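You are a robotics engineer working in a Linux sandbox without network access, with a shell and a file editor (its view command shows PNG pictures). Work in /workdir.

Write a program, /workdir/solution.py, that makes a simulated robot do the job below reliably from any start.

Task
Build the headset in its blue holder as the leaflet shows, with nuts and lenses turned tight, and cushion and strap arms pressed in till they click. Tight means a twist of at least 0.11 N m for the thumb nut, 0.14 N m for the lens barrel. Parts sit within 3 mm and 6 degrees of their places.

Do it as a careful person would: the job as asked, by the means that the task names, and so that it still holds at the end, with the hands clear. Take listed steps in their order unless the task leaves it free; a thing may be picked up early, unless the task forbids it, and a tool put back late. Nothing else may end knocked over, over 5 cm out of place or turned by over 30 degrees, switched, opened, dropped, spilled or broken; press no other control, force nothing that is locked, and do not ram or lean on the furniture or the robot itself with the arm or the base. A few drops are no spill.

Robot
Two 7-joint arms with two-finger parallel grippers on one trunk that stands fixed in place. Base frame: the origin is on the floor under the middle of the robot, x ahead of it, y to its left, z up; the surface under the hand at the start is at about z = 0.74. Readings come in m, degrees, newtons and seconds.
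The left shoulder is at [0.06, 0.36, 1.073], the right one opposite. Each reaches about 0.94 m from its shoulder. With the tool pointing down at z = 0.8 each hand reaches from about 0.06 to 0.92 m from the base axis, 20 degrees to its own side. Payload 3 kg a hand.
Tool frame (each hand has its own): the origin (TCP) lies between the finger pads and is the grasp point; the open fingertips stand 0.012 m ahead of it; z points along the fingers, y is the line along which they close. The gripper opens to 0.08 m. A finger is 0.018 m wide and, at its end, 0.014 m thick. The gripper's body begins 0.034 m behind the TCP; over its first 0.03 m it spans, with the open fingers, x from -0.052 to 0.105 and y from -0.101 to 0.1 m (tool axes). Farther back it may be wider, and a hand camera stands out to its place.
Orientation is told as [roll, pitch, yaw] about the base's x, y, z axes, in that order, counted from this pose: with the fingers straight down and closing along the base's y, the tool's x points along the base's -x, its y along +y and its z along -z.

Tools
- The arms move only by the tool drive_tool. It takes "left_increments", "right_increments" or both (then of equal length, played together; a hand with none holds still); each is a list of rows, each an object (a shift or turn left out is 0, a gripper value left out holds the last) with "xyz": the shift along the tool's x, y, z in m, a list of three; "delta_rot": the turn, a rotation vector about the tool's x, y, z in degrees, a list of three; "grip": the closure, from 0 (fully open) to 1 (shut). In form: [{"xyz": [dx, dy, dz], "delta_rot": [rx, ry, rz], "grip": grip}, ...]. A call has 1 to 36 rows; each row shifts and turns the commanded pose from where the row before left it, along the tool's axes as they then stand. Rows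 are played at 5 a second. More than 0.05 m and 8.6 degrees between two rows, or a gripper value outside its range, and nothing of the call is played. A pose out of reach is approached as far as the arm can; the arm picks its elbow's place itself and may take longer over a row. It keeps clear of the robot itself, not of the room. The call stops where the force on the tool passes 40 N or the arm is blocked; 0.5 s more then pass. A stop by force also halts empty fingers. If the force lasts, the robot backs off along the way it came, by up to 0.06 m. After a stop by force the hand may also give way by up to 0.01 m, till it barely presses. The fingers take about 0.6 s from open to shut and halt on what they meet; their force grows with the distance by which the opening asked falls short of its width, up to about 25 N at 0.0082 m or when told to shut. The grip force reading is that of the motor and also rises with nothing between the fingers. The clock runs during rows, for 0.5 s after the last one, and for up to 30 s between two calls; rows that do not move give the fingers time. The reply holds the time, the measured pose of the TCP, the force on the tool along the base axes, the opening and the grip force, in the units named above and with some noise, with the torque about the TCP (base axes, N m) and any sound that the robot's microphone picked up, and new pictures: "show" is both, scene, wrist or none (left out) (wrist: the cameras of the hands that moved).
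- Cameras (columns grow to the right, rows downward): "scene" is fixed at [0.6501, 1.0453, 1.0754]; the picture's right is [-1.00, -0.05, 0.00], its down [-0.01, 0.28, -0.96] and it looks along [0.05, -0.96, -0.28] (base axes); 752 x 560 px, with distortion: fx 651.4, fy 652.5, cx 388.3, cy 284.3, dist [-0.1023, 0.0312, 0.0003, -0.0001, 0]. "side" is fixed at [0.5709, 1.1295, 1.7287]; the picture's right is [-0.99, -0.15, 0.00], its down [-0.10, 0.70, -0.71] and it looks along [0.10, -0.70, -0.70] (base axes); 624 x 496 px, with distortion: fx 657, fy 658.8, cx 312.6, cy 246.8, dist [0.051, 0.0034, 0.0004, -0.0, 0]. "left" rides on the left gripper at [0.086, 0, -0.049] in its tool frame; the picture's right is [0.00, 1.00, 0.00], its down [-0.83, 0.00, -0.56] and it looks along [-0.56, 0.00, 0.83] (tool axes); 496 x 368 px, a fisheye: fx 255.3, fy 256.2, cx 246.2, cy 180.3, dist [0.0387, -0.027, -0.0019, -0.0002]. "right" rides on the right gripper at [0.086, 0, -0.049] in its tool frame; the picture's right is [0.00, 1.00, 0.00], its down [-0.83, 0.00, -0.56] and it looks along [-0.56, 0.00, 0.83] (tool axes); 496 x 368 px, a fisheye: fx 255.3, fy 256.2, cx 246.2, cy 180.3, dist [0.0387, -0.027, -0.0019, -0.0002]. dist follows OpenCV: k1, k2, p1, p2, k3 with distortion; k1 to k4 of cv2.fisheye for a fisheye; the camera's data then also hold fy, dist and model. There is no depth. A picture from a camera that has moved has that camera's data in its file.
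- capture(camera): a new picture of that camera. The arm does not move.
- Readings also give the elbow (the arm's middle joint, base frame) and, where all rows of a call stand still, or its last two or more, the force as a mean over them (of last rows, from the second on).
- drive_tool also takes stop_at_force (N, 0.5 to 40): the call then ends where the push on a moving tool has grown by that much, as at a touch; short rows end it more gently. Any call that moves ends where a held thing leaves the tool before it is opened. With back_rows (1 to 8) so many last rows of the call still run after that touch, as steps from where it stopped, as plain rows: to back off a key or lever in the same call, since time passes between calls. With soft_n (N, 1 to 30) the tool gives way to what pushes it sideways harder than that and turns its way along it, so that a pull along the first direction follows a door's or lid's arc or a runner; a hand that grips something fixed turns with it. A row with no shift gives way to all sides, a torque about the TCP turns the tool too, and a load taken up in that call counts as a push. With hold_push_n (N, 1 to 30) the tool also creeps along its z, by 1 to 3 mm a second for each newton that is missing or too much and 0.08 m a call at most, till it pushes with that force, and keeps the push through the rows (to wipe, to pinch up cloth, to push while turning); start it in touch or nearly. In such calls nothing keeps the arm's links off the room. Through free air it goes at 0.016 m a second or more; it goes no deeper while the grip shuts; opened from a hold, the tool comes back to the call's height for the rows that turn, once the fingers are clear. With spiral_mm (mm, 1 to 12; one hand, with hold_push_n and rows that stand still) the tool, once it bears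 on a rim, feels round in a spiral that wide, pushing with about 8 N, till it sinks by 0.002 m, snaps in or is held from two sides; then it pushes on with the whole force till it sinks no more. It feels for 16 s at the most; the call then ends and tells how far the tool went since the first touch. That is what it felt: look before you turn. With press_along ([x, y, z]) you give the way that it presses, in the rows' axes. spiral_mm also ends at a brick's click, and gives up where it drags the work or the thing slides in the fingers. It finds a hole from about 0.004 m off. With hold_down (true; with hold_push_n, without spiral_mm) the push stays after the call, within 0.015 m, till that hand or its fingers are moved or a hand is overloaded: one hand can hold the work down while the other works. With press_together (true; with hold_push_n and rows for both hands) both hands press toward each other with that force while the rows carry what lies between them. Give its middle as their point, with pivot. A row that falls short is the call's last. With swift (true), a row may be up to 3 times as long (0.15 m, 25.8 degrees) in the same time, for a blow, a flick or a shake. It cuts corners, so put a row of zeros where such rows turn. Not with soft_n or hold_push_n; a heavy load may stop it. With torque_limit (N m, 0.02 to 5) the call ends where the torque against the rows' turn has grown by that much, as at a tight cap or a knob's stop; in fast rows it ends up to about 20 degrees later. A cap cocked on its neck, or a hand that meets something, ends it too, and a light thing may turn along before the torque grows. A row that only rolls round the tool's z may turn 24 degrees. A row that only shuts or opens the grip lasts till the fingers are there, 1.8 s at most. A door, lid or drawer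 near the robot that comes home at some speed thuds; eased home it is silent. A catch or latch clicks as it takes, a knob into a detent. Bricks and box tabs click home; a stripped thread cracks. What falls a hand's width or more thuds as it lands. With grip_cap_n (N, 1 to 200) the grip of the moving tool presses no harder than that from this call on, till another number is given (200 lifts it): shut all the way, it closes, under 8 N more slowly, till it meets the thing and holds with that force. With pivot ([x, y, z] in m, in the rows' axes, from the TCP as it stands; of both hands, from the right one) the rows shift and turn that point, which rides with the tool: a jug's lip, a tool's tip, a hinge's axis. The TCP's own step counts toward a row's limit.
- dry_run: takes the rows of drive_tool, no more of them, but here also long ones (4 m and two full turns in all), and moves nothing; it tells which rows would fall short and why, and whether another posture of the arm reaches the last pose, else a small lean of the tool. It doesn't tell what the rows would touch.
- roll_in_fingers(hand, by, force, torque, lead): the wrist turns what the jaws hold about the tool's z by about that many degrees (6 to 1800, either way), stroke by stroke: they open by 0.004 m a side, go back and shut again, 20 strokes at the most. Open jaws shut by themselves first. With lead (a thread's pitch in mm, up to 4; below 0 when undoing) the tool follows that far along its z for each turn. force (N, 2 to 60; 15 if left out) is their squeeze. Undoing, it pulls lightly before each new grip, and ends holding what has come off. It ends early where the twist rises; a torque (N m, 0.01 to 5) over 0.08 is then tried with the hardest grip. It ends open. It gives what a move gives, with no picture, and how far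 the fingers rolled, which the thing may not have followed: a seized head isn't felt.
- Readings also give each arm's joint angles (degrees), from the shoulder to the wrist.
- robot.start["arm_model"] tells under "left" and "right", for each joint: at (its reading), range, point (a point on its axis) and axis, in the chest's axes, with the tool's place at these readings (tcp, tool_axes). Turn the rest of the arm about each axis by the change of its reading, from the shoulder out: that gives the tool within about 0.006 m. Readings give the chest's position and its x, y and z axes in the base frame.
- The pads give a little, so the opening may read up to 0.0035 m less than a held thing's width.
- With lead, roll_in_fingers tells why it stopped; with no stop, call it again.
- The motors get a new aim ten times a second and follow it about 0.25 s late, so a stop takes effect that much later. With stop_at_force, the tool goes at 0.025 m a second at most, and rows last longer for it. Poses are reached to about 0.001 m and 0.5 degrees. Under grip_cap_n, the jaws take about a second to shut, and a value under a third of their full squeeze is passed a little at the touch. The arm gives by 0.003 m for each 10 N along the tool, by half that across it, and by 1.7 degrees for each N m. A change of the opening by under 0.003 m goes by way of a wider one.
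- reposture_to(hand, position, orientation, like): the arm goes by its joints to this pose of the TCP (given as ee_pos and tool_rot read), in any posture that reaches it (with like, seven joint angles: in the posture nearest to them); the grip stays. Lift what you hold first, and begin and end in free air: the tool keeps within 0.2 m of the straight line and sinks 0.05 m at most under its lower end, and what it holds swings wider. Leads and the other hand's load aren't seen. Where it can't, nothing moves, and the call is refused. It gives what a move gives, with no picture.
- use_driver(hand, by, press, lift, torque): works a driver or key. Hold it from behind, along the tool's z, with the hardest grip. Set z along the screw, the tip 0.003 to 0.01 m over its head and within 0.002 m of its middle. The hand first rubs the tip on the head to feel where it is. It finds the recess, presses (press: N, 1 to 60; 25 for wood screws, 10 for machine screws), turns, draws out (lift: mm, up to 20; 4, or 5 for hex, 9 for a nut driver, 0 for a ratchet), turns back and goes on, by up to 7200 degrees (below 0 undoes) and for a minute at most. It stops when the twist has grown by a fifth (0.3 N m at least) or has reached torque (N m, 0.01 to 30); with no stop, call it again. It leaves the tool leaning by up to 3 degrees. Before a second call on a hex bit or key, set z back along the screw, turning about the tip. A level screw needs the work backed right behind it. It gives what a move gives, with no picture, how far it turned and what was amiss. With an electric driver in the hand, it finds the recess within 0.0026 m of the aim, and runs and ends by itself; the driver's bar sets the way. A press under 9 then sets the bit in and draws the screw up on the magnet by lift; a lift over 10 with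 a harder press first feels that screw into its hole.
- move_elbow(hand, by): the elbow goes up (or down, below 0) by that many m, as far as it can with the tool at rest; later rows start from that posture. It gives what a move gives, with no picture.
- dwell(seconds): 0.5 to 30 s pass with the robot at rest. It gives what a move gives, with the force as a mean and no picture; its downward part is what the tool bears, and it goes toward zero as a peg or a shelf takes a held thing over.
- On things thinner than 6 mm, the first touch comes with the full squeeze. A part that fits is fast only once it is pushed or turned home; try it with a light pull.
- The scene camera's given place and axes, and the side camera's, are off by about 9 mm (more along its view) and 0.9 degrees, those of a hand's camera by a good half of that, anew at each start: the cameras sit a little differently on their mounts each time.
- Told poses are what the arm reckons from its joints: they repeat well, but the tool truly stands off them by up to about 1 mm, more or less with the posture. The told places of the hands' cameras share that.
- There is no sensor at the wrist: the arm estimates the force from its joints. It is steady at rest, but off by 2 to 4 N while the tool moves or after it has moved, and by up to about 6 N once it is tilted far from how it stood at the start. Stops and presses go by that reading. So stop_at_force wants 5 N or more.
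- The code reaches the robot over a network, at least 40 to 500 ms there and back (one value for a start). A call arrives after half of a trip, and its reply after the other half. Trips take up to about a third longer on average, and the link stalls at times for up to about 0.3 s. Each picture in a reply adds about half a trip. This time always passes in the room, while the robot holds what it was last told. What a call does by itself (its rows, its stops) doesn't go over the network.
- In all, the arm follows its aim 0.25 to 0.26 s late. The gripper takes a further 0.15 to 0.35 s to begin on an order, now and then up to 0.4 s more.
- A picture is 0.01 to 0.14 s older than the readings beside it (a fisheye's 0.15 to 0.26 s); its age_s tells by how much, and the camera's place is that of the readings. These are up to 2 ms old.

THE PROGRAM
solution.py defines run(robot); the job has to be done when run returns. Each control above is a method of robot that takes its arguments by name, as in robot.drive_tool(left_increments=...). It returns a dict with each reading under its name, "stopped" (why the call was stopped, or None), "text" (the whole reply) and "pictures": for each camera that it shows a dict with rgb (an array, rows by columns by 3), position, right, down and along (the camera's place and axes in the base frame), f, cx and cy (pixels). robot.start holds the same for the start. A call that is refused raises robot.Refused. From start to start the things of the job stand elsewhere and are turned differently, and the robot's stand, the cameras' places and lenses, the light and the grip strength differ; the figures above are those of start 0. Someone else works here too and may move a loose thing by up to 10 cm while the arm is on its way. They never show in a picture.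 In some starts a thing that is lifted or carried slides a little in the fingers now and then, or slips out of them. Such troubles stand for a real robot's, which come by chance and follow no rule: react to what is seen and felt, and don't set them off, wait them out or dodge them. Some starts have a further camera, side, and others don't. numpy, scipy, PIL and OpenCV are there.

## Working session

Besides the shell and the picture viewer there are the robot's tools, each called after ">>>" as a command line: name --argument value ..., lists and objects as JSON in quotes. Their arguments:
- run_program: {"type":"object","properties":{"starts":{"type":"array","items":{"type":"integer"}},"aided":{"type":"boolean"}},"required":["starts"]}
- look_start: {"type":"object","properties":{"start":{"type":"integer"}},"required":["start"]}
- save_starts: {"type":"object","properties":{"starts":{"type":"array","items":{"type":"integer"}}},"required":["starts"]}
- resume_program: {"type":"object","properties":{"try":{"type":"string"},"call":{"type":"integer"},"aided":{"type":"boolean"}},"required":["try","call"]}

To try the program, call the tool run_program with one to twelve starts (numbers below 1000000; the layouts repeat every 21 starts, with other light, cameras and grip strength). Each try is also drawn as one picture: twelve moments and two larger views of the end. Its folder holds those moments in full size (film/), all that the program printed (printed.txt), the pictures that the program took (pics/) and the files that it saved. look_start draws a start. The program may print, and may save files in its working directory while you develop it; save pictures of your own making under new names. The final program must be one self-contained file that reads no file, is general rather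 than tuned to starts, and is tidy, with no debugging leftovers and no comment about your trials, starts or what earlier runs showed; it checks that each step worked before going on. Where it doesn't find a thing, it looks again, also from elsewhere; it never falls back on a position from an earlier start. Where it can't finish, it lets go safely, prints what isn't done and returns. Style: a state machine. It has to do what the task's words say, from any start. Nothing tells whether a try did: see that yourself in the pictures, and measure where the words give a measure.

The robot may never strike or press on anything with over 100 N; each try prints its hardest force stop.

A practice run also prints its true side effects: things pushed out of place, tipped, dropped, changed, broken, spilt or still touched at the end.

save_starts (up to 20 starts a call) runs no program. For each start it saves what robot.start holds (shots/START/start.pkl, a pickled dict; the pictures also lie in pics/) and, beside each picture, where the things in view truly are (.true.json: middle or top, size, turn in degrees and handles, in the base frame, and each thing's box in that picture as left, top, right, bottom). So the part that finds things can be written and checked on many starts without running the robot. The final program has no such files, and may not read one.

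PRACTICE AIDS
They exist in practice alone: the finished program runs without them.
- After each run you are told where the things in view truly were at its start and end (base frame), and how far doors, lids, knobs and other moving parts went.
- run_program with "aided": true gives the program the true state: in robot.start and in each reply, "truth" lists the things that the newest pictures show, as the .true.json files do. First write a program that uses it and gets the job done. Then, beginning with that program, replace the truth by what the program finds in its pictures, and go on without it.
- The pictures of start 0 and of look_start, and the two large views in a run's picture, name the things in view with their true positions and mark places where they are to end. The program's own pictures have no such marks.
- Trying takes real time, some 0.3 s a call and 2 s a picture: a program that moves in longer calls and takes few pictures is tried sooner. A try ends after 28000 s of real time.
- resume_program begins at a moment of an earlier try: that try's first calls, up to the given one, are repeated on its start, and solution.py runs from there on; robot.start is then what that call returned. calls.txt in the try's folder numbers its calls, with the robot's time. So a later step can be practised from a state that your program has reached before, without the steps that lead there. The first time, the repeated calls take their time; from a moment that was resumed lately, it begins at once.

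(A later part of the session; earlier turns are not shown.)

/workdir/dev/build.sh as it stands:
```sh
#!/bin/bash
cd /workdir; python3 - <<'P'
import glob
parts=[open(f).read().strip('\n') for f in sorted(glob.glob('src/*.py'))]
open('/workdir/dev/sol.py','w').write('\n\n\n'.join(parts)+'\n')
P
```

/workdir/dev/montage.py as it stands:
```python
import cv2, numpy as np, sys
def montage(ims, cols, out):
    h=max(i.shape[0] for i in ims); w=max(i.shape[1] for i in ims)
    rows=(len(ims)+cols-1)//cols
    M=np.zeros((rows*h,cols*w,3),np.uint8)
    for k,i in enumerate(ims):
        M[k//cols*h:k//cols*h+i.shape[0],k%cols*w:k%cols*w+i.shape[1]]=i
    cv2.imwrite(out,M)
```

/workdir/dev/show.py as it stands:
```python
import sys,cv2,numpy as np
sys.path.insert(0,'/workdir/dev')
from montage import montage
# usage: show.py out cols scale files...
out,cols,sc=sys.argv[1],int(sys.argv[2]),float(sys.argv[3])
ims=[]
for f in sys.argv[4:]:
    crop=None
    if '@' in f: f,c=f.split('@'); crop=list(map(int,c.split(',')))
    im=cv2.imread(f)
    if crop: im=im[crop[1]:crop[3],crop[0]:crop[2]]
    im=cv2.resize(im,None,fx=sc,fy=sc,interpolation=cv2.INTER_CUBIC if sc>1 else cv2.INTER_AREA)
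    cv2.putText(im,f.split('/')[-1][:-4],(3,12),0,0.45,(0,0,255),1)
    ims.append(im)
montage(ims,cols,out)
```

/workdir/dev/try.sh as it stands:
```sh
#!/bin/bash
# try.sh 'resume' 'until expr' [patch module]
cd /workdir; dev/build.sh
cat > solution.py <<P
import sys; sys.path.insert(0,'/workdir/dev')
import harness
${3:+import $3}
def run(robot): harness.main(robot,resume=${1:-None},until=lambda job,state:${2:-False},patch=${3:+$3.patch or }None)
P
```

```bash
cd /workdir; cat src/50_arm.py; cat dev/harness.py
```

```text
# ---------------------------------------------------------------- the arms

MOUNT = frame(np.stack([(0, 1, 0), unit(np.array([-0.8267, 0, -0.5626])), unit(np.array([-0.5626, 0, 0.8267]))], 1),
              [86, 0, -49])
WRIST = 207.0
WIDEST = 80.0
STILL = {'xyz': [0, 0, 0]}
RESTING_JOINTS = [-29, 12, 0, 108, 0, 60, -29]


class Dropped(Exception):
    """The part has left the fingers."""


class Blocked(Exception):
    """An arm did not get where it was sent, or its order was refused."""


def swing_and_twist(pose):
    """A tool's attitude as the lean of its axis from straight down, and the turn before that lean."""
    axis = np.cross([0, 0, -1.0], pose[:3, 2])
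    swing = unit(axis) * math.degrees(math.atan2(np.linalg.norm(axis), -pose[2, 2]))
    return swing, yaw_of(turn(swing).T @ pose[:3, :3] @ DOWN)


def attitude(swing, twist):
    return turn(swing) @ turn([0, 0, twist]) @ DOWN


def closure(opening):
    return float(np.clip(1 - opening / WIDEST, 0, 1))


def straight(start, end, step, turn_step=6.0):
    """Poses along the straight way between two poses, without the first."""
    spin = turn_of(start[:3, :3].T @ end[:3, :3])
    count = max(1, math.ceil(distance(start, end) / step), math.ceil(np.linalg.norm(spin) / turn_step))
    return [frame(start[:3, :3] @ turn(spin * s), start[:3, 3] * (1 - s) + end[:3, 3] * s)
            for s in np.arange(1, count + 1) / count]


def row_between(start, end):
    step = six_of(inverse(start) @ end)
    return {'xyz': (step[:3] / 1000).tolist(), 'delta_rot': step[3:].tolist()}


def rolls(angle):
    """Rows that roll a tool about its own axis and let it come to rest."""
    count = math.ceil(abs(angle) / 23.5)
    return [{'delta_rot': [0, 0, angle / count]} for _ in range(count)] + [STILL]


class Arm:
    """One arm with its gripper and camera. Both arms share the newest readings.

    The joints stick and slip by a few tenths of a millimetre. So rows count from the aim, the
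    pose that the arm is held to, which follows the readings only in part.
    """

    def __init__(self, robot, hand, readings):
        self.robot, self.hand, self.readings = robot, hand, readings
        self.side = 1 if hand == 'left' else -1
        self.shoulder = np.array(readings['chest position']) * 1000 + [60, self.side * 360, 0]
        self.rest = frame(DOWN, [600, self.side * 660, 1020])
        self.mount, self.covers = MOUNT, ()
        self.aim = self.pose
        self.clicked = self.loaded = False

    @property
    def pose(self):
        axes = Rotation.from_euler('xyz', self.readings[self.hand + '_tool_rot'], degrees=True).as_matrix()
        return frame(axes @ DOWN, np.array(self.readings[self.hand + '_ee_pos']) * 1000)

    @property
    def width(self):
        return self.readings[self.hand + '_width'] * 1000

    @property
    def tangled(self):
        """Whether the shoulder has swung round toward the end of its range."""
        return abs(self.readings[self.hand + '_joint angles'][0]) > 100

    def spare_reach(self, pose):
        """How much farther the wrist could be from the shoulder."""
        way = self.shoulder - apply(pose, [0, 0, -WRIST])
        along = way @ pose[:3, 2]
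        return 719 - math.hypot(along, math.sqrt(max(way @ way - along * along, 0)) - 88)

    def spare_bend(self, pose):
        """How much farther, roughly, the wrist could bend the tool outward."""
        x, y, z = apply(pose, [0, 0, -WRIST]) - self.shoulder
        outward = math.degrees(math.asin(pose[:2, 2] @ unit([x, y])))
        return 0.136 * math.hypot(x, y) + 0.095 * z - 0.94 * outward - 8.5

    def twist(self, pose):
        """The tool's turn about its axis, and how far that is from the middle of the wrist's range."""
        x, y, _ = apply(pose, [0, 0, -WRIST]) - self.shoulder
        middle = math.degrees(math.atan2(y, x)) - self.side * 45
        off = wrap(swing_and_twist(pose)[1] - middle)
        return middle + off, off

    def spare_twist(self, pose):
        return 164 - abs(self.twist(pose)[1])

    def arc(self, start, end, finer):
        """Poses from one pose to another, so many to a row, that keep the wrist in its range and on a straight way."""
        swings = np.array([swing_and_twist(pose)[0] for pose in (start, end)])
        twists = np.array([self.twist(pose)[0] for pose in (start, end)])
        wrists = np.array([apply(pose, [0, 0, -WRIST]) for pose in (start, end)])
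        turning = abs(twists[1] - twists[0]) + np.linalg.norm(swings[1] - swings[0])
        count = max(1, math.ceil((distance(start, end) + 1.5 * np.linalg.norm(swings[1] - swings[0])) / 35),
                    math.ceil(turning / 7.5))
        poses = []
        for s in np.linspace(0, 1, finer * count + 1):
            mix = np.array([1 - s, s])
            axes = attitude(mix @ swings, mix @ twists)
            x, y, _ = mix @ wrists + WRIST * axes[:, 2]
            poses.append(frame(axes, [x, y, mix @ [start[2, 3], end[2, 3]]]))
        return poses

    def call(self, control, **arguments):
        try:
            reply = getattr(self.robot, control)(**arguments)
        except self.robot.Refused as refusal:
            raise Blocked() from refusal
        self.readings.update(reply)
        self.clicked |= 'snap' in reply['text'] or 'click' in reply['text']
        self.aim = self.pose
        return reply

    def drive(self, rows, **options):
        """Plays rows; tells why they stopped short, or None."""
        for first in range(0, len(rows), 36):
            aim = self.aim
            reply = self.call('drive_tool', **{self.hand + '_increments': rows[first:first + 36]}, **options)
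            if self.loaded and (self.width < 0.5 or 'left the' in str(reply['stopped'])):
                self.loaded = False
                raise Dropped()
            if reply['stopped'] or 'out of reach' in reply['text']:
                return reply['stopped'] or 'out of reach'
            for row in rows[first:first + 36]:
                aim = aim @ motion(np.r_[np.array(row.get('xyz', NOWHERE)) * 1000, row.get('delta_rot', NOWHERE)])
            error = six_of(inverse(aim) @ self.pose)
            self.aim = aim @ motion(0.4 * error) if np.abs(error).max() < 1.3 else aim
        return None

    def settle(self):
        """Takes the drift of a long way out of the aim. The tool has to be in free air."""
        error = six_of(inverse(self.aim) @ self.pose)
        self.aim = self.aim @ motion(error - np.clip(error, -0.5, 0.5))

    def follow(self, poses, grips=None, **options):
        """Goes through the poses, with new openings at some."""
        rows = [row_between(a, b) for a, b in itertools.pairwise([self.aim] + poses)] + [dict(STILL)]
        for index, opening in (grips or {}).items():
            rows[index]['grip'] = closure(opening)
        return self.drive(rows, **options)

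    def move(self, pose, step=15.0, **options):
        return self.follow(straight(self.aim, pose, step), **options)

    def rise(self, height):
        """Goes straight up, and toward the shoulder where the arm is too short for that."""
        pose = raised(self.pose, height)
        inward = unit((self.shoulder - pose[:3, 3]) * [1, 1, 0])
        return self.move(shifted(pose, inward * max(0, 3 - self.spare_reach(pose))))

    def untangle(self):
        """Goes up, and by the joints into the posture of rest."""
        self.rise(self.rest[2, 3] - self.pose[2, 3])
        self.call('reposture_to', hand=self.hand, position=(self.rest[:3, 3] / 1000).tolist(), orientation=[0, 0, 0],
                  like=RESTING_JOINTS)

    def set_opening(self, opening):
        self.loaded = False
        self.drive([{'grip': closure(opening)}, STILL])

    def stroke(self, start, opening, angle=0.0, squeeze=None):
        """Opens and winds back to a pose on the same axis; then grips and rolls forward by an angle."""
        wind = self.twist(self.aim)[0] - self.twist(start)[0]
        rows = [{'grip': closure(opening)}, row_between(self.aim, start @ placed(yaw=-wind))] + rolls(wind)
        if angle:
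            rows += [{'grip': closure(squeeze)}, STILL] + rolls(angle)
        return self.drive(rows)

    def view(self, picture):
        told = Rotation.from_matrix(np.stack([picture[axis] for axis in ('right', 'down', 'along')], 1))
        tool = frame(told.as_matrix() @ MOUNT[:3, :3].T, self.pose[:3, 3])
        return View(picture, tool, self.mount, self.width, self.covers)

    def look(self):
        return self.view(self.robot.capture(camera=self.hand)['pictures'][self.hand])

    def viewpoint(self, target, yaw, tilt, gap):
        """The tool's pose that has the target in the middle of the picture, a gap from the camera."""
        axes = turn([0, 0, yaw]) @ turn([0, tilt, 0]) @ DOWN
        return frame(axes, target - axes @ apply(MOUNT, [0, 0, gap]))


def calibrate(arm, views, shape, guess):
    """Sets the camera's true mount from views of one thing on the bench; gives that thing's pose, or None."""
    pose, doubt = guess, np.array([8, 8, 8, 0.6, 0.6, 2])
    wobble = np.diag(np.array([0.3, 0.3, 0.3, 0.06, 0.06, 0.06]) ** 2)
    for share in 1, 0.6, 0.35, 0.15, 0.15:
        seen = []
        for view in views:
            view.remount(arm.mount)
            fits = (align(view, [(shape, pose)], pose, doubt * scale) for scale in {share, 0.15})
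            fit = max(fits, key=lambda fit: fit.support)
            if fit.support > (0.3 if share > 0.5 else 0.5):
                weight = inverse(inverse(fit.information + 1e-3 * np.eye(6)) + wobble) * fit.support ** 2 * 2
                seen.append((view.tool, inverse(view.camera) @ fit.change @ pose, np.linalg.cholesky(weight).T))
        if len(seen) < 3 and share < 0.5:
            return None
        level = levelled(pose, BENCH_Z)

        def errors(x):
            mount, back = MOUNT @ motion(x[:6]), inverse(level @ motion(x[6:]))
            return np.concatenate([root @ six_of(back @ tool @ mount @ there) for tool, there, root in seen]
                                  + [x / [6, 6, 10, 0.7, 0.7, 0.7, 20, 20, 0.4, 0.08, 0.08, 5]])

        x = optimize.least_squares(errors, np.zeros(12), loss='soft_l1', f_scale=2.0).x
        arm.mount, pose = MOUNT @ motion(x[:6]), level @ motion(x[6:])
    for view in views:
        view.remount(arm.mount)
    return levelled(pose, BENCH_Z)
"""dev wrapper: logs calls and fits, checkpoints the job at each state, resumes"""
import sys,os,pickle,json,time,io,traceback,glob
sys.path.insert(0,'/workdir/dev')
import numpy as np, sol
from sol import *
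np.set_printoptions(suppress=True,linewidth=220,precision=2)
LOG=open('log.txt','w'); FITS=[]; REPLIES=[]
def log(*a): print(*a,file=LOG,flush=True)
def f(x,n=1): return '['+' '.join(('%.*f'%(n,v)) for v in np.ravel(x))+']'
def short(t):
    for a,b in (('stopped in row','STOP'),(' (left hand)',''),(' (right hand)',''),(': the force on the tool changed by as much as was asked',' force'),("; the commanded pose now lies on the row's line, as far along as the tool got",''),('; the commanded pose is now the measured one',' cmd=meas')): t=t.replace(a,b)
    return t
class Wrap:
    def __init__(s,robot,n): s.r=robot; s.start=robot.start; s.n=n; s.job=None; s.Refused=robot.Refused
    def __getattr__(s,name):
        def call(**k):
            s.n+=1
            try: r=getattr(s.r,name)(**k)
            except Exception as e: log('#%d'%s.n,name,'REFUSED',e); raise
            for p in r.get('pictures',{}).values(): p['n']=s.n
            h=k.get('hand') or k.get('camera') or ('left' if 'left_increments' in k else 'right')
            o=' '.join('%s=%s'%(a.replace('stop_at_force','saf'),b) for a,b in k.items() if 'increments' not in a and a not in('hand','camera','press_along'))
            extra=[l for l in r['text'].split('\n') if l.strip() and not l.startswith(('left_','right_','chest ','t:')) and 'allow a turn' not in l and 'pics/' not in l]
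            if h+'_ee_pos' in r:
                ax=Rotation.from_euler('xyz',r[h+'_tool_rot'],degrees=True).as_matrix()@DOWN; T=frame(ax,np.array(r[h+'_ee_pos'])*1e3); j=s.job; rel=''
                if j is not None and j.held is not None and j.plan is not None: rel='pg'+f(np.r_[(inverse(j.holder)@T@j.held)[:3,3]-(inverse(j.holder)@j.plan.goal)[:3,3],turn_of(inverse(j.holder)@T@j.held@inverse(j.plan.goal)@j.holder)],2)
                log('  #%d %.0fs'%(s.n,r['t']),h[0].upper(),name if name!='drive_tool' else '%dr'%len(k[h+'_increments']),o or '',f(T[:3,3]),rel or f(r[h+'_tool_rot']),'w%.1f'%(r[h+'_width']*1e3),'F',f(r[h+'_ft_force']),'Tz %.2f'%r[h+'_torque'][2],'q'+f(r[h+'_joint angles'],0),short(' | '.join(extra))[:400])
            if r.get('stopped') and 'changed by as much' not in r['stopped']: log('      STOPPED',r['stopped'])
            if name=='capture' and 'truth' in r and s.job.plan is not None:
                j=s.job; T=r['truth']; T=T['things'] if isinstance(T,dict) else T; w=j.part.kind.name.split()[-1]; near=j.plan.arm.pose[:2,3]
                hit=sorted([t for t in T if t['name'].endswith(w)],key=lambda t:np.hypot(*(np.array(t['centre'][:2])*1e3-near)))[:1]
                for t in hit: log('      TRUE',t['name'],t['centre'],'yaw',t['yaw'],'tilt',t['tilt'],t['foot_top_z'])
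            elif h+'_ee_pos' not in r and name!='capture': log('  #%d'%s.n,name,' | '.join(extra)[:400])
            return r
        return call
def names(job):
    d={id(p.kind.shape):p.kind.name for p in job.places}; d.update({id(job.holder_shape):'holder',id(job.cover_shape):'cover',id(job.stand_shape):'stand',id(job.leaflet_shape):'leaflet'}); return d
def shapes(job):
    d={p.kind.name:p.kind.shape for p in job.places}; d.update(holder=job.holder_shape,stand=job.stand_shape,leaflet=job.leaflet_shape); return d
def save(job,state,n):
    class P(pickle.Pickler):
        def persistent_id(s,o):
            if isinstance(o,Kind): return ('kind',o.name)
            if isinstance(o,Place): return ('place',o.name)
            if isinstance(o,Arm): return ('arm',o.hand)
    os.makedirs('ck',exist_ok=True)
    d={k:v for k,v in vars(job).items() if k not in('arms','places','views') and not isinstance(v,Shape) and not callable(v)}
    P(open('ck/%d.pkl'%n,'wb')).dump((d,[p.filled for p in job.places],[a.mount for a in job.arms],state))
def load(job,path):
    class U(pickle.Unpickler):
        def persistent_load(s,i): return {'kind':{p.kind.name:p.kind for p in job.places},'place':{p.name:p for p in job.places},'arm':{a.hand:a for a in job.arms}}[i[0]][i[1]]
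    d,fl,ms,state=U(open(path,'rb')).load(); vars(job).update(d)
    for p,x in zip(job.places,fl): p.filled=x is not None and x is not False
    for a,m in zip(job.arms,ms): a.mount=m; a.covers=job.assembly()[:1] if job.holder is not None else ()
    for p in job.loose:
        p.grasps=p.kind.grasps; p.refuted=getattr(p,"refuted",[])
    if job.plan and not (job.plan.grasp.landing is None or isinstance(job.plan.grasp.landing,np.ndarray)):
        g=job.plan.grasp; job.plan=job.plan._replace(grasp=Grasp(g[0],g[1],g[3],g[4]))
    return state
def main(robot,resume=None,until=None,patch=None):
    n=resume[1] if resume else 0
    w=Wrap(robot,n); w.start=dict(w.start); w.start.setdefault('pictures',{})
    if resume and 'left_ee_pos' not in w.start: w.start=dict(w.dwell(seconds=.5))
    job=Job(w); w.job=job; N=names(job); state='find_holder'
    if resume: state=load(job,'/workdir/runs/%s/ck/%d.pkl'%resume); log('resumed',resume,state)
    raw=sol.align
    def al(view,things,about,sigma,*a,**k):
        r=raw(view,things,about,sigma,*a,**k); st=[x.name for x in traceback.extract_stack()]
        if 'sightings' not in st and 'calibrate' not in st and not isinstance(view,Views):
            log('     fit p%s'%view.picture.get('n'),N.get(id(things[0][0])),'sup %.2f n%d'%(r.support,r.count),f(six_of(inverse(about)@r.change@about),2))
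            FITS.append((view.picture.get('n'),view.tool,view.mount,view.width,[(N.get(id(s)),r.change@p) for s,p in things],[(N.get(id(s)),p) for s,p in (a[0] if a else k.get('others',()))]))
        return r
    sol.align=al
    raw2=sol.sightings
    def si(view,shape,*a,**k):
        r=raw2(view,shape,*a,**k)
        if state in('relocate','search') and [x for x in r if x.merit>.15] and shape is job.part.kind.shape or state in('find_holder','find_leaflet'): log('     seen p%s'%view.picture.get('n'),N.get(id(shape)),[(round(x.merit,2),f(six_of(x.pose)[[0,1,5]],0)) for x in r if x.merit>.1])
        return r
    raw3=sol.tumbled_sighting; TUM=[]
    def ts(views,shape,spins,spot,reach,others,seats,refuted):
        r=raw3(views,shape,spins,spot,reach,others,seats,refuted)
        log('     TUMBLED',[v.picture.get('n') for v in views],N.get(id(shape)),'merit %.2f'%r.merit,'NEAR' if reach<130 else 'FAR',r.pose is not None and (f(apply(r.pose,shape.middle))+' yaw %.0f tilt %.0f'%(yaw_of(r.pose),tilt_of(r.pose))+' flat'*on_bench(r.pose)))
        TUM.append(([(v.picture.get('n'),v.tool,v.mount,v.width) for v in views],N.get(id(shape)),spins,spot,reach,[(N.get(id(s)),p) for s,p in others],r.merit,r.pose)); pickle.dump(TUM,open('tumbled.pkl','wb'))
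        return r
    sol.tumbled_sighting=ts
    sol.sightings=si; sol.print=lambda *a:(print(*a),log(*a))
    if patch: patch(job,log)
    t0=time.time()
    try:
        while state:
            save(job,state,w.n); P=job.plan
            log('%s @%d'%(state.upper(),w.n),*([job.place.name,'<-',job.part.kind.name,P.arm.hand,'tilt %.0f'%(180-tilt_of(P.grasp.pose)),'final' if P.final else 'stage','cost %.1f'%P.cost,'open',P.opening,f(np.r_[job.part.pose[:3,3],yaw_of(job.part.pose),tilt_of(job.part.pose)])] if state=='approach' else []))
            if until and until(job,state): break
            was=state
            state=job.step(getattr(job,state))
            state=state and state.__name__
            if was=='survey':
                log('  mounts',[f(six_of(inverse(MOUNT)@a.mount),2) for a in job.arms],'holder',f(six_of(job.holder),2)); log('  parts',[(p.kind.name.split()[-1],None if p.pose is None else f(np.r_[p.pose[:2,3],yaw_of(p.pose)],0)) for p in job.loose])
            if was=='find_leaflet': log('  leaflet',f(six_of(job.stand@inverse(LEAN))))
    except Stuck as e: log('STUCK',e); print('STUCK',e)
    except Exception: log(traceback.format_exc()); print(traceback.format_exc()[-1500:])
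    finally: pickle.dump(FITS,open('fits.pkl','wb'))
    print('done',[p.name for p in job.places if p.filled][-1:],'calls',w.n,'real %.0f'%(time.time()-t0))
```

```bash
cd /workdir; P=runs/070_start123/pics; python3 dev/show.py v/a.png 3 1.3 $P/277_right.png $P/280_left.png $P/284_left.png $P/288_left.png $P/291_left.png $P/304_left.png $P/307_left.png $P/311_left.png runs/070_start123/film/10_637s.png
```

```text
(no output)
```

View /workdir/v/a.png

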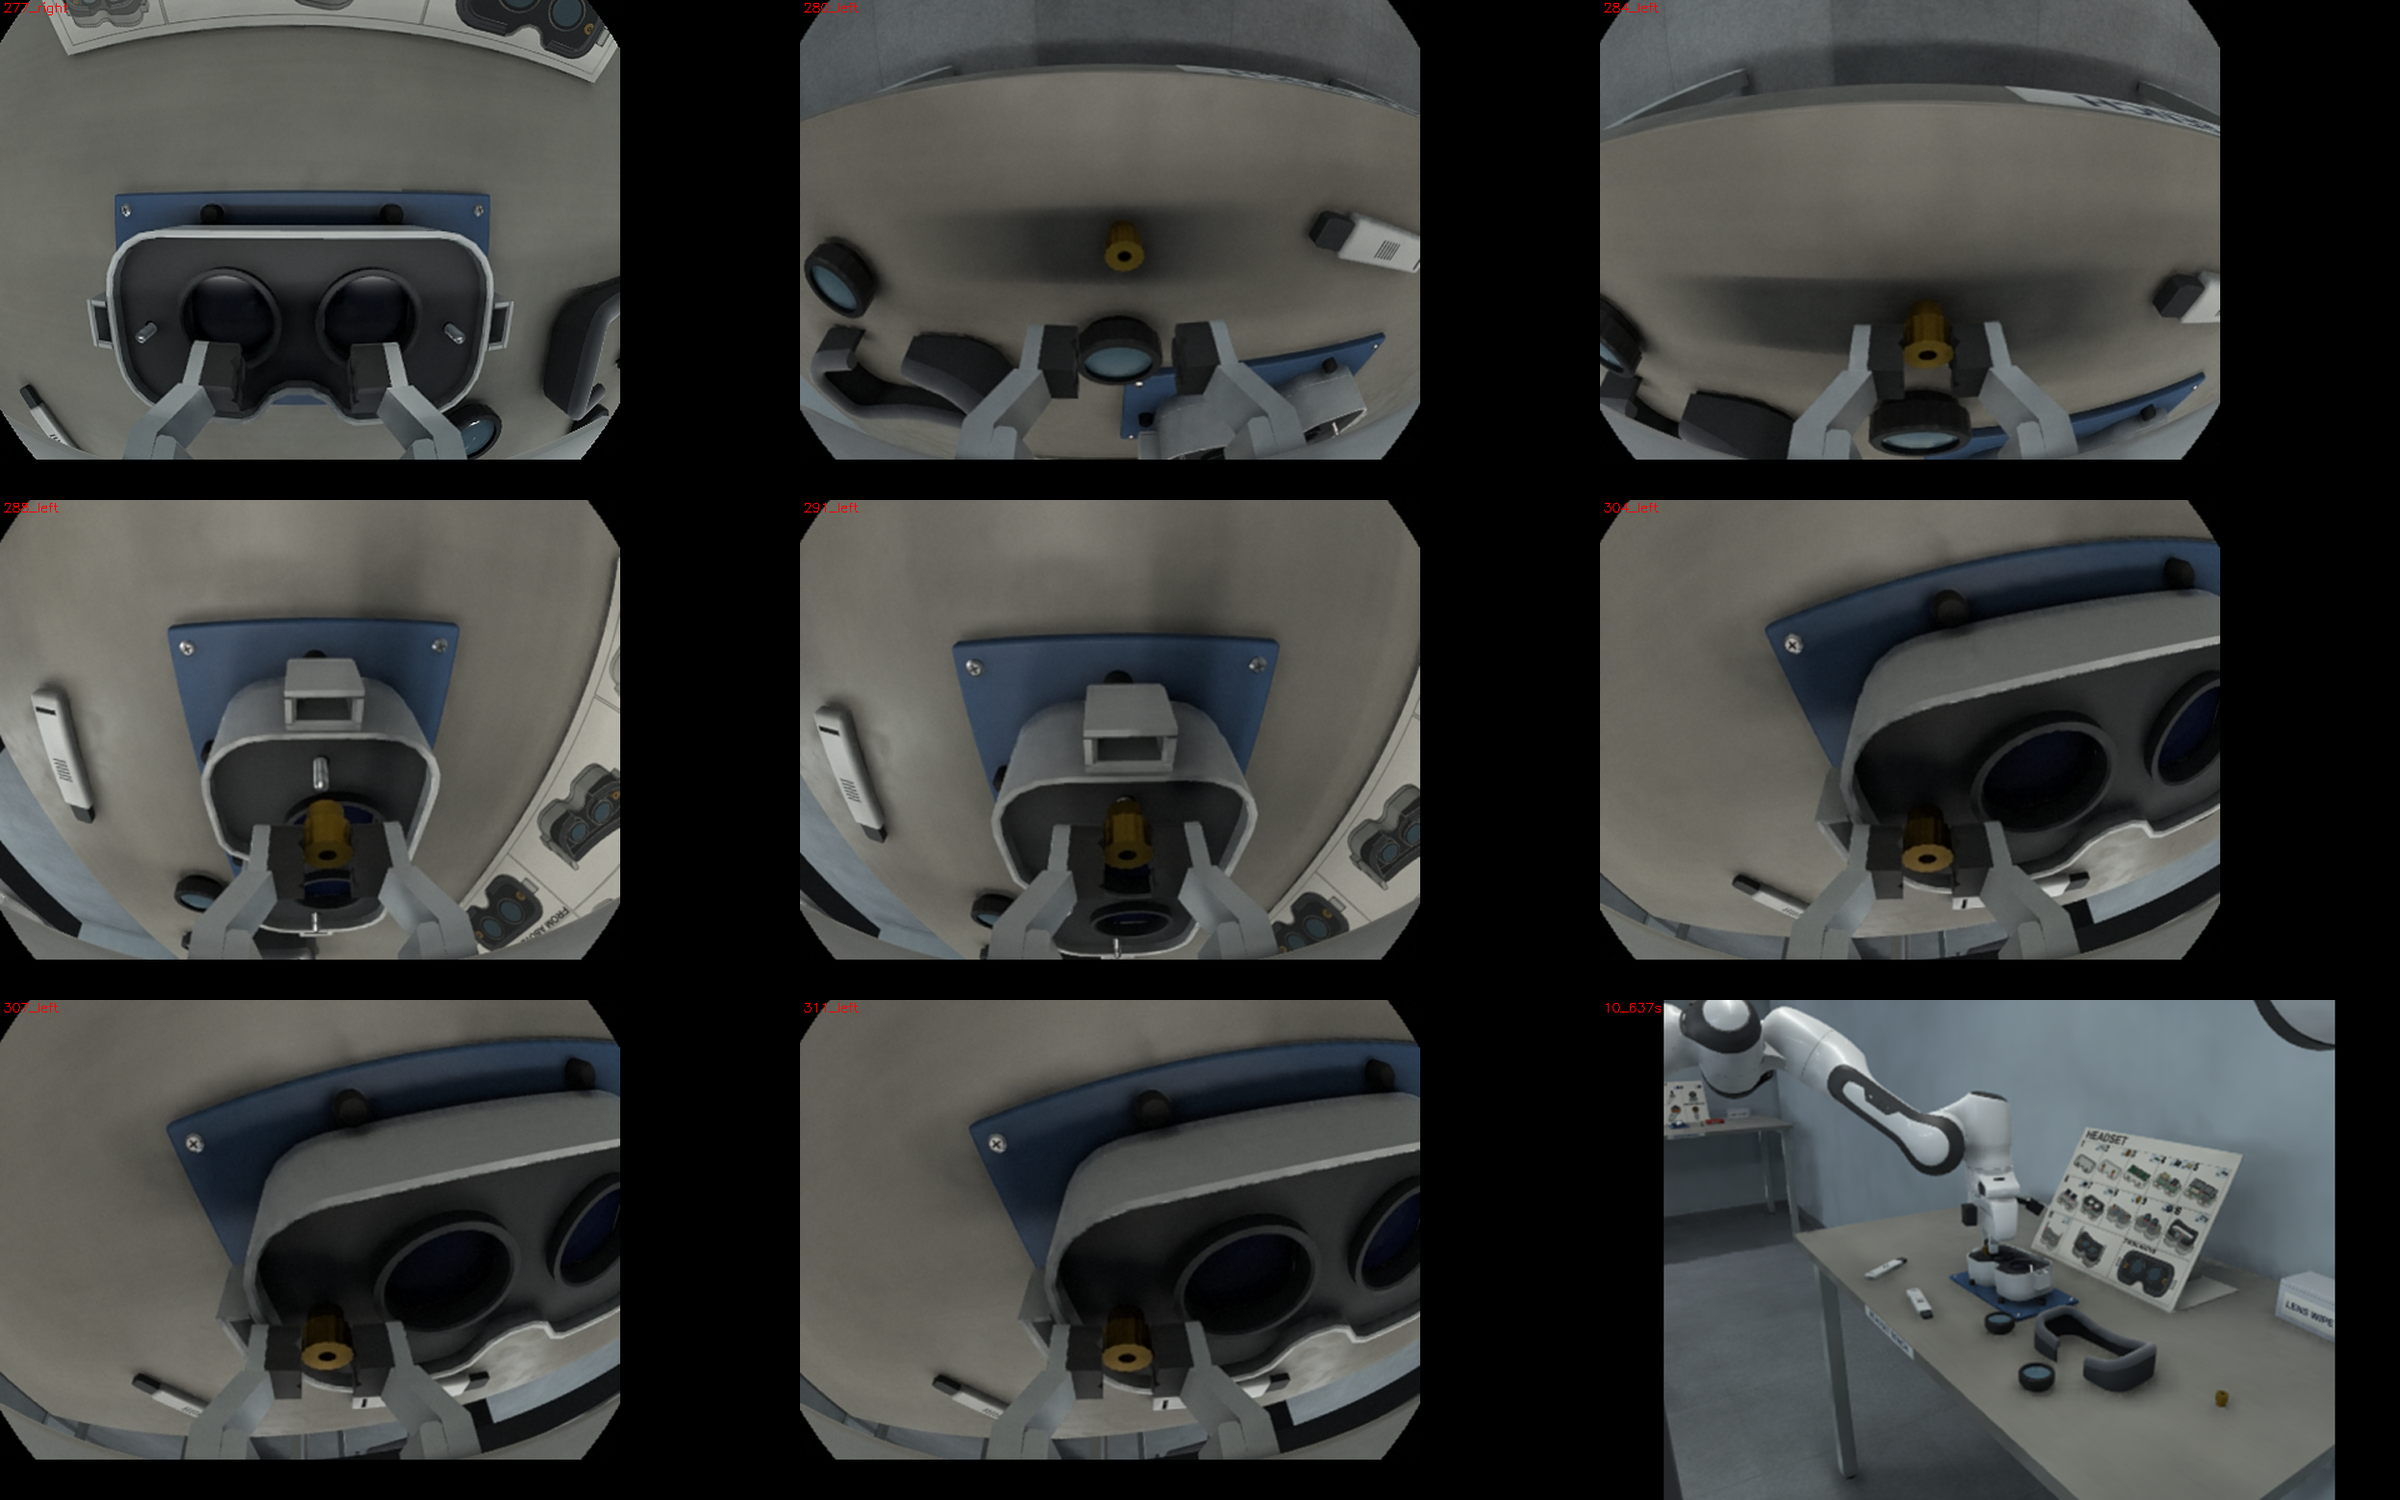

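```bash
cd /workdir; dev/try.sh None False
```

```text
(no output)
```

>>> run_program --starts '[123,129,130]'

```text
start 123: the program ran to its end; ended at 1152 s after 443 calls; force stops 0; side effects: none; picture: runs/071_start123/film.png
truly, at the start (base frame, m): main board middle [0.76, 0.482, 0.746], turned 101.0 degrees; flat battery middle [0.713, 0.289, 0.745], turned 22.0 degrees; cooling fan middle [0.623, 0.553, 0.745], turned 135.0 degrees; screen carrier middle [0.876, 0.446, 0.749], turned -83.0 degrees; visor housing middle [0.839, -0.159, 0.757], turned -88.0 degrees; camera module middle [0.838, 0.266, 0.748], turned 169.0 degrees; eye screen middle [0.859, 0.147, 0.745], turned -146.0 degrees; camera module middle [0.814, 0.324, 0.748], turned -133.0 degrees; eye screen middle [0.626, 0.26, 0.745], turned 41.0 degrees; thumb nut middle [0.772, -0.367, 0.748], turned -41.0 degrees; lens barrel middle [0.654, -0.023, 0.751], turned 53.0 degrees; strap arm middle [0.586, 0.131, 0.745], turned 77.0 degrees; thumb nut middle [0.578, -0.022, 0.748], turned -106.0 degrees; lens barrel middle [0.604, -0.19, 0.751], turned -95.0 degrees; strap arm middle [0.66, 0.139, 0.745], turned -76.0 degrees; face cushion middle [0.71, -0.184, 0.767], turned -85.0 degrees
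truly, at the end (base frame, m): main board middle [0.766, 0.1, 0.762], turned -90.0 degrees; flat battery middle [0.766, 0.139, 0.763], turned 90.0 degrees; cooling fan middle [0.767, 0.061, 0.763], turned 1.0 degrees; screen carrier middle [0.767, 0.1, 0.767], turned -90.0 degrees; visor housing middle [0.761, 0.101, 0.779], turned -90.0 degrees; camera module middle [0.727, 0.054, 0.76], turned -180.0 degrees; eye screen middle [0.767, 0.132, 0.778], turned -90.0 degrees; camera module middle [0.727, 0.147, 0.76], turned -180.0 degrees; eye screen middle [0.767, 0.068, 0.778], turned 90.0 degrees; thumb nut middle [0.761, 0.027, 0.796], turned 91.0 degrees; lens barrel middle [0.768, 0.133, 0.797], turned -65.0 degrees; strap arm middle [0.761, 0.2, 0.833], turned -90.0 degrees; thumb nut middle [0.761, 0.173, 0.796], turned 114.0 degrees; lens barrel middle [0.768, 0.069, 0.797], turned 131.0 degrees; strap arm middle [0.761, 0.001, 0.833], turned 90.0 degrees; face cushion middle [0.761, 0.101, 0.818], turned -90.0 degrees
The eye screen slipped out of the fingers; looking for it.
The headset is built.
done ['right strap arm'] calls 443 real 931

start 129: the program ran to its end; ended at 926 s after 405 calls; force stops 0; side effects: none; picture: runs/071_start129/film.png
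truly, at the start (base frame, m): main board middle [0.76, 0.235, 0.746], turned -107.0 degrees; flat battery middle [0.625, 0.071, 0.745], turned -50.0 degrees; cooling fan middle [0.605, 0.178, 0.745], turned -91.0 degrees; screen carrier middle [0.879, 0.068, 0.749], turned 91.0 degrees; visor housing middle [0.862, -0.34, 0.757], turned -91.0 degrees; camera module middle [0.673, 0.253, 0.748], turned 91.0 degrees; eye screen middle [0.59, 0.324, 0.745], turned 97.0 degrees; camera module middle [0.643, 0.322, 0.748], turned -156.0 degrees; eye screen middle [0.897, 0.267, 0.745], turned -108.0 degrees; thumb nut middle [0.771, -0.454, 0.748], turned -144.0 degrees; lens barrel middle [0.593, -0.189, 0.751], turned 76.0 degrees; strap arm middle [0.573, -0.081, 0.745], turned 79.0 degrees; thumb nut middle [0.627, -0.562, 0.748], turned -114.0 degrees; lens barrel middle [0.723, -0.513, 0.751], turned 66.0 degrees; strap arm middle [0.655, -0.061, 0.745], turned -97.0 degrees; face cushion middle [0.7, -0.284, 0.767], turned -95.0 degrees
truly, at the end (base frame, m): main board middle [0.767, -0.05, 0.762], turned -89.0 degrees; flat battery middle [0.766, -0.011, 0.763], turned -89.0 degrees; cooling fan middle [0.768, -0.089, 0.763], turned -179.0 degrees; screen carrier middle [0.766, -0.05, 0.767], turned -89.0 degrees; visor housing middle [0.76, -0.05, 0.779], turned -89.0 degrees; camera module middle [0.726, -0.003, 0.76], turned 91.0 degrees; eye screen middle [0.767, -0.019, 0.778], turned 91.0 degrees; camera module middle [0.728, -0.098, 0.76], turned -179.0 degrees; eye screen middle [0.769, -0.081, 0.778], turned 1.0 degrees; thumb nut middle [0.759, 0.023, 0.796], turned -31.0 degrees; lens barrel middle [0.767, -0.018, 0.797], turned 138.0 degrees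; strap arm middle [0.759, 0.049, 0.833], turned -89.0 degrees; thumb nut middle [0.761, -0.123, 0.796], turned -55.0 degrees; lens barrel middle [0.768, -0.082, 0.797], turned 113.0 degrees; strap arm middle [0.762, -0.15, 0.833], turned 91.0 degrees; face cushion middle [0.76, -0.05, 0.818], turned -89.0 degrees
The headset is built.
done ['right strap arm'] calls 405 real 792

start 130: the program ran to its end; ended at 1162 s after 442 calls; force stops 0; side effects: none; picture: runs/071_start130/film.png
truly, at the start (base frame, m): main board middle [0.757, 0.182, 0.746], turned 93.0 degrees; flat battery middle [0.676, 0.107, 0.745], turned -143.0 degrees; cooling fan middle [0.624, 0.195, 0.745], turned 46.0 degrees; screen carrier middle [0.856, 0.316, 0.749], turned -97.0 degrees; visor housing middle [0.889, -0.386, 0.757], turned -96.0 degrees; camera module middle [0.636, 0.254, 0.748], turned 64.0 degrees; eye screen middle [0.856, 0.037, 0.745], turned 83.0 degrees; camera module middle [0.578, 0.053, 0.748], turned 119.0 degrees; eye screen middle [0.846, 0.19, 0.745], turned -170.0 degrees; thumb nut middle [0.569, -0.178, 0.748], turned 58.0 degrees; lens barrel middle [0.636, -0.174, 0.751], turned -78.0 degrees; strap arm middle [0.577, -0.046, 0.745], turned 96.0 degrees; thumb nut middle [0.614, -0.476, 0.748], turned -20.0 degrees; lens barrel middle [0.537, -0.48, 0.751], turned 162.0 degrees; strap arm middle [0.653, -0.05, 0.745], turned -75.0 degrees; face cushion middle [0.71, -0.329, 0.767], turned -90.0 degrees
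truly, at the end (base frame, m): main board middle [0.766, -0.049, 0.762], turned -90.0 degrees; flat battery middle [0.766, -0.01, 0.763], turned 90.0 degrees; cooling fan middle [0.766, -0.089, 0.763], turned 90.0 degrees; screen carrier middle [0.766, -0.05, 0.767], turned -90.0 degrees; visor housing middle [0.761, -0.05, 0.779], turned -89.0 degrees; camera module middle [0.727, -0.097, 0.76], turned -89.0 degrees; eye screen middle [0.767, -0.018, 0.778], turned 0.0 degrees; camera module middle [0.726, -0.003, 0.76], turned 90.0 degrees; eye screen middle [0.768, -0.081, 0.778], turned 90.0 degrees; thumb nut middle [0.76, 0.023, 0.796], turned -53.0 degrees; lens barrel middle [0.767, -0.018, 0.797], turned -17.0 degrees; strap arm middle [0.762, -0.15, 0.833], turned 91.0 degrees; lens barrel middle [0.768, -0.082, 0.797], turned -148.0 degrees; strap arm middle [0.759, 0.049, 0.833], turned -90.0 degrees; face cushion middle [0.761, -0.05, 0.818], turned -89.0 degrees
The strap arm slipped out of the fingers; looking for it.
The headset is built.
done ['right strap arm'] calls 442 real 907
```

```bash
cd /workdir; cp dev/sol_070.py solution.py; cat dev/off.py; grep -n "SCREW" -A22 runs/071_start123/log.txt | head -60 | cut -c1-330; cat runs/070_start123/pics/311_left.json
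```

```text
"""offline views of a plain run"""
import sys,json,glob,os,pickle; sys.path.insert(0,'/workdir/dev')
import numpy as np, sol
from sol import *
from PIL import Image
np.set_printoptions(suppress=True,linewidth=200,precision=1)
def view(run,name,mount=MOUNT,width=80,covers=()):
    p=json.load(open('/workdir/runs/%s/pics/%s.json'%(run,name))); p['rgb']=np.array(Image.open('/workdir/runs/%s/pics/%s.png'%(run,name)).convert('RGB'))
    R=Rotation.from_matrix(np.stack([p[a] for a in('right','down','along')],1)).as_matrix()
    tool=frame(R,np.array(p['position'])*1e3)@inverse(MOUNT)
    return View(p,tool,mount,width,covers)
class A: mount=MOUNT
def calib(run,hand,y0):
    fn='/workdir/runs/%s/cal_%s.pkl'%(run,hand)
    if os.path.exists(fn): return pickle.load(open(fn,'rb'))
    names=sorted(os.path.basename(f)[:-4] for f in glob.glob('/workdir/runs/%s/pics/0[0-6]*_%s.png'%(run,hand)))
    V=[view(run,n) for n in names[4:10]]; a=A()
    H=calibrate(a,V,holder_shape(),placed(760,y0,740,-90))
    pickle.dump((a.mount,H),open(fn,'wb')); return a.mount,H
460:SCREW @281
461-  #282 649s L 2r  [759.9 173.7 813.9] pg[-0.59 -0.23 5.09 0.17 -0.04 0.19] w14.1 F [-0.8 -0.8 2.6] Tz -0.11 q[-2 52 22 82 -22 50 -64] 
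462-  #283 651s L 6r  [759.8 173.4 813.9] [0.3 0.6 164.7] w14.1 F [-0.5 0.6 2.8] Tz -0.21 q[-13 58 38 81 -39 54 -161] 
463-RUN_DOWN @283
464-  #284 660s L 30r  [760.0 174.5 812.5] [0.0 -0.3 164.3] w14.7 F [-3.7 -0.3 -1.5] Tz -0.09 q[-12 58 37 80 -38 56 -162] 
465-  #285 668s L 30r  [760.2 174.4 812.7] [0.1 -0.1 164.8] w14.7 F [0.8 -1.3 0.9] Tz -0.15 q[-13 58 38 80 -39 56 -161] 
466-  #286 676s L 30r  [760.3 174.4 812.0] [-0.2 0.2 164.9] w14.7 F [-0.2 0.1 2.2] Tz -0.24 q[-13 58 38 80 -40 55 -161] 
467-  #287 684s L 30r  [760.4 174.3 811.3] [-0.1 0.1 165.0] w14.7 F [-0.6 -0.4 -0.4] Tz -0.19 q[-13 58 38 80 -40 56 -160] 
468-  #288 691s L 30r  [760.1 174.5 811.3] [-0.2 -0.1 164.5] w14.7 F [-2.7 -2.8 -0.1] Tz -0.13 q[-13 58 38 80 -39 56 -161] 
469-  #289 699s L 30r  [760.0 174.5 810.1] [-0.1 0.0 164.5] w14.7 F [0.4 -2.3 0.1] Tz -0.21 q[-13 58 38 80 -40 55 -161] 
470-  #290 707s L 30r  [760.3 174.6 810.0] [0.1 0.1 164.8] w14.7 F [1.6 -1.7 0.5] Tz -0.12 q[-14 59 38 80 -40 55 -161] 
471-  #291 714s L 30r  [760.3 174.2 810.6] [0.0 0.2 164.8] w15.3 F [0.2 -0.8 0.3] Tz -0.26 q[-14 59 39 80 -41 56 -160] 
472-     fit p292 thumb nut sup 0.78 n53 [0.27 -0.12 -0.28 0.00 0.00 -0.00]
473-  #293 723s L 30r  [760.1 174.7 810.5] [0.1 0.0 165.3] w14.7 F [2.1 -2.2 0.1] Tz -0.03 q[-13 58 38 80 -40 55 -160] 
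474-TIGHTEN @293
475-  #294 727s L 11r  [760.5 175.3 809.0] [0.0 0.2 -22.5] w20.7 F [1.0 1.9 1.5] Tz -0.13 q[8 51 8 81 -9 49 -3] 
476-  #295 741s L roll_in_fingers by=55 force=25 torque=0.135 [759.5 174.6 809.2] [-0.1 0.1 -47.1] w25.5 F [0.2 -0.4 1.1] Tz -0.30 q[5 51 13 82 -13 49 -25] fingers rolled: 20.0 | strokes: 2 | stopped: the twist at the wrist rose to the torque asked for
477-      STOPPED the twist at the wrist rose to the torque asked for
478-INSPECT @295
479-  #296 743s L 4r  [759.0 174.9 848.9] [-0.1 0.1 -47.1] w25.5 F [-1.7 1.4 1.1] Tz -0.08 q[4 47 13 82 -12 52 -26] 
480-     fit p297 visor housing sup 0.59 n532 [0.17 -0.39 -0.22 -0.01 -0.01 -0.26]
481-     fit p297 thumb nut sup 0.68 n72 [0.63 -0.08 0.02 -0.02 0.05 -0.00]
482-     fit p297 thumb nut sup 0.71 n72 [0.95 0.23 -0.74 -0.65 0.56 -0.04]
--
526:SCREW @323
527-  #324 806s L 2r  [758.6 28.7 814.0] pg[-1.03 0.05 4.72 -0.02 -0.11 0.00] w15.0 F [-0.3 0.9 -0.5] Tz 0.16 q[19 61 11 61 -11 58 -60] 
528-  #325 808s L 6r  [759.9 27.4 814.2] [0.0 0.2 154.1] w15.0 F [4.5 1.1 1.8] Tz -0.08 q[9 65 28 60 -30 62 -169] 
529-RUN_DOWN @325
530-  #326 817s L 30r  [758.8 27.2 813.5] [-0.3 -0.2 154.5] w14.7 F [-1.9 0.1 -1.1] Tz -0.07 q[9 66 29 59 -30 62 -168] 
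531-  #327 825s L 30r  [758.9 27.2 812.5] [0.0 -0.1 154.3] w14.7 F [0.7 -0.1 1.6] Tz -0.12 q[8 66 30 59 -31 62 -168] 
532-  #328 832s L 30r  [758.7 27.1 811.8] [-0.2 -0.3 154.4] w14.7 F [-1.8 0.8 0.0] Tz -0.19 q[9 66 29 59 -30 62 -168] 
533-  #329 840s L 30r  [758.8 28.0 811.4] [0.1 0.2 154.4] w14.7 F [5.0 -0.7 0.8] Tz -0.09 q[8 65 30 60 -31 61 -168] 
534-  #330 848s L 30r  [758.6 27.5 811.1] [-0.1 0.1 154.6] w14.7 F [-1.2 0.3 1.9] Tz -0.12 q[8 66 30 60 -31 62 -168] 
535-  #331 856s L 30r  [758.6 27.7 810.3] [0.1 0.0 154.7] w14.7 F [0.4 0.3 -1.2] Tz -0.26 q[9 66 29 60 -30 61 -168] 
536-  #332 864s L 30r  [758.0 27.4 809.8] [0.2 0.2 154.5] w14.7 F [4.3 -1.3 -1.4] Tz -0.24 q[8 66 30 60 -31 61 -168] 
537-  #333 872s L 30r  [758.2 27.4 810.4] [-0.1 0.1 154.6] w14.7 F [-0.1 0.7 3.0] Tz -0.09 q[8 66 30 60 -31 62 -168] 
538-     fit p334 thumb nut sup 0.78 n51 [0.06 0.40 -1.16 -0.00 0.00 0.00]
539-  #335 880s L 30r  [758.3 27.6 810.5] [0.2 -0.5 155.0] w14.1 F [1.2 1.8 2.7] Tz 0.04 q[8 66 30 59 -31 62 -168] 
540-TIGHTEN @335
541-  #336 883s L 11r  [758.0 27.8 809.9] [0.1 0.1 -32.8] w21.0 F [-1.7 1.8 1.0] Tz -0.29 q[23 61 4 61 -4 58 -6] 
542-  #337 899s L roll_in_fingers by=55 force=25 torque=0.135 [758.8 27.9 810.3] [-0.1 0.2 -50.4] w24.9 F [-1.4 0.1 -0.6] Tz -0.24 q[21 62 7 60 -7 58 -22] fingers rolled: 55.0 | strokes: 2
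543-TIGHTEN @337
544-  #338 901s L 4r  [758.6 27.4 809.0] [0.0 -0.1 -43.9] w21.0 F [-1.0 0.1 0.3] Tz -0.05 q[22 62 6 61 -6 58 -16] 
545-  #339 915s L roll_in_fingers by=55 force=25 torque=0.135 [758.9 27.6 809.2] [-0.1 0.0 -69.9] w25.5 F [-2.3 0.2 -1.1] Tz -0.23 q[19 62 10 60 -10 58 -40] fingers rolled: 20.0 | strokes: 2 | stopped: the twist at the wrist rose to the torque asked for
546-      STOPPED the twist at the wrist rose to the torque asked for
547-INSPECT @339
548-  #340 916s L 4r  [758.6 27.3 849.0] [-0.1 0.0 -69.9] w25.5 F [0.2 2.3 -0.1] Tz -0.14 q[19 58 10 62 -10 61 -40] 
--
579:SCREW @356
580-  #357 947s L 2r  [766.4 133.0 811.1] pg[-0.94 -0.84 1.97 -0.07 -0.13 -0.18] w48.3 F [0.1 2.6 0.6] Tz -0.11 q[15 53 4 76 -3 50 -10] 
581-  #358 948s L 4r  [766.8 133.5 809.8] [0.0 -0.2 -92.6] w48.3 F [-1.0 1.6 -1.5] Tz -0.15 q[7 55 15 75 -15 52 -68] 
582-TIGHTEN @358
583-  #359 951s L 6r  [767.4 131.8 810.0] [0.1 0.1 -45.4] w54.3 F [-1.3 0.9 -1.0] Tz -0.04 q[13 54 6 75 -7 52 -24] 
584-  #360 966s L roll_in_fingers by=55 force=25 torque=0.25 [767.1 132.0 809.4] [0.1 0.0 -73.7] w73.5 F [0.6 0.9 -2.1] Tz -0.22 q[10 55 11 75 -12 52 -50] fingers rolled: 20.0 | strokes: 2 | stopped: the twist at the wrist rose to the torque asked for
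585-      STOPPED the twist at the wrist rose to the torque asked for
586-INSPECT @360
587-  #361 968s L 4r  [767.1 131.9 848.7] [0.0 0.0 -73.7] w73.5 F [0.9 0.8 -1.6] Tz -0.22 q[9 51 12 76 -11 55 -50] 
588-     fit p362 visor housing sup 0.57 n663 [-0.36 0.07 -0.72 0.00 0.00 0.46]
589-     fit p362 lens barrel sup 0.41 n131 [-0.41 0.50 -0.36 -0.02 -0.01 0.00]
590-     fit p362 lens barrel sup 0.41 n133 [-0.11 0.28 -0.79 -0.08 -0.31 0.00]
{"position": [0.8443, 0.1534, 0.8593], "right": [-0.2567, -0.9665, 0.0001], "down": [-0.8013, 0.2129, 0.5593], "along": [-0.5405, 0.1435, -0.829], "f": 255.3, "cx": 246.2, "cy": 180.3, "fy": 256.2, "dist": [0.0387, -0.027, -0.0019, -0.0002], "model": "fisheye", "age_s": 0.178}
```

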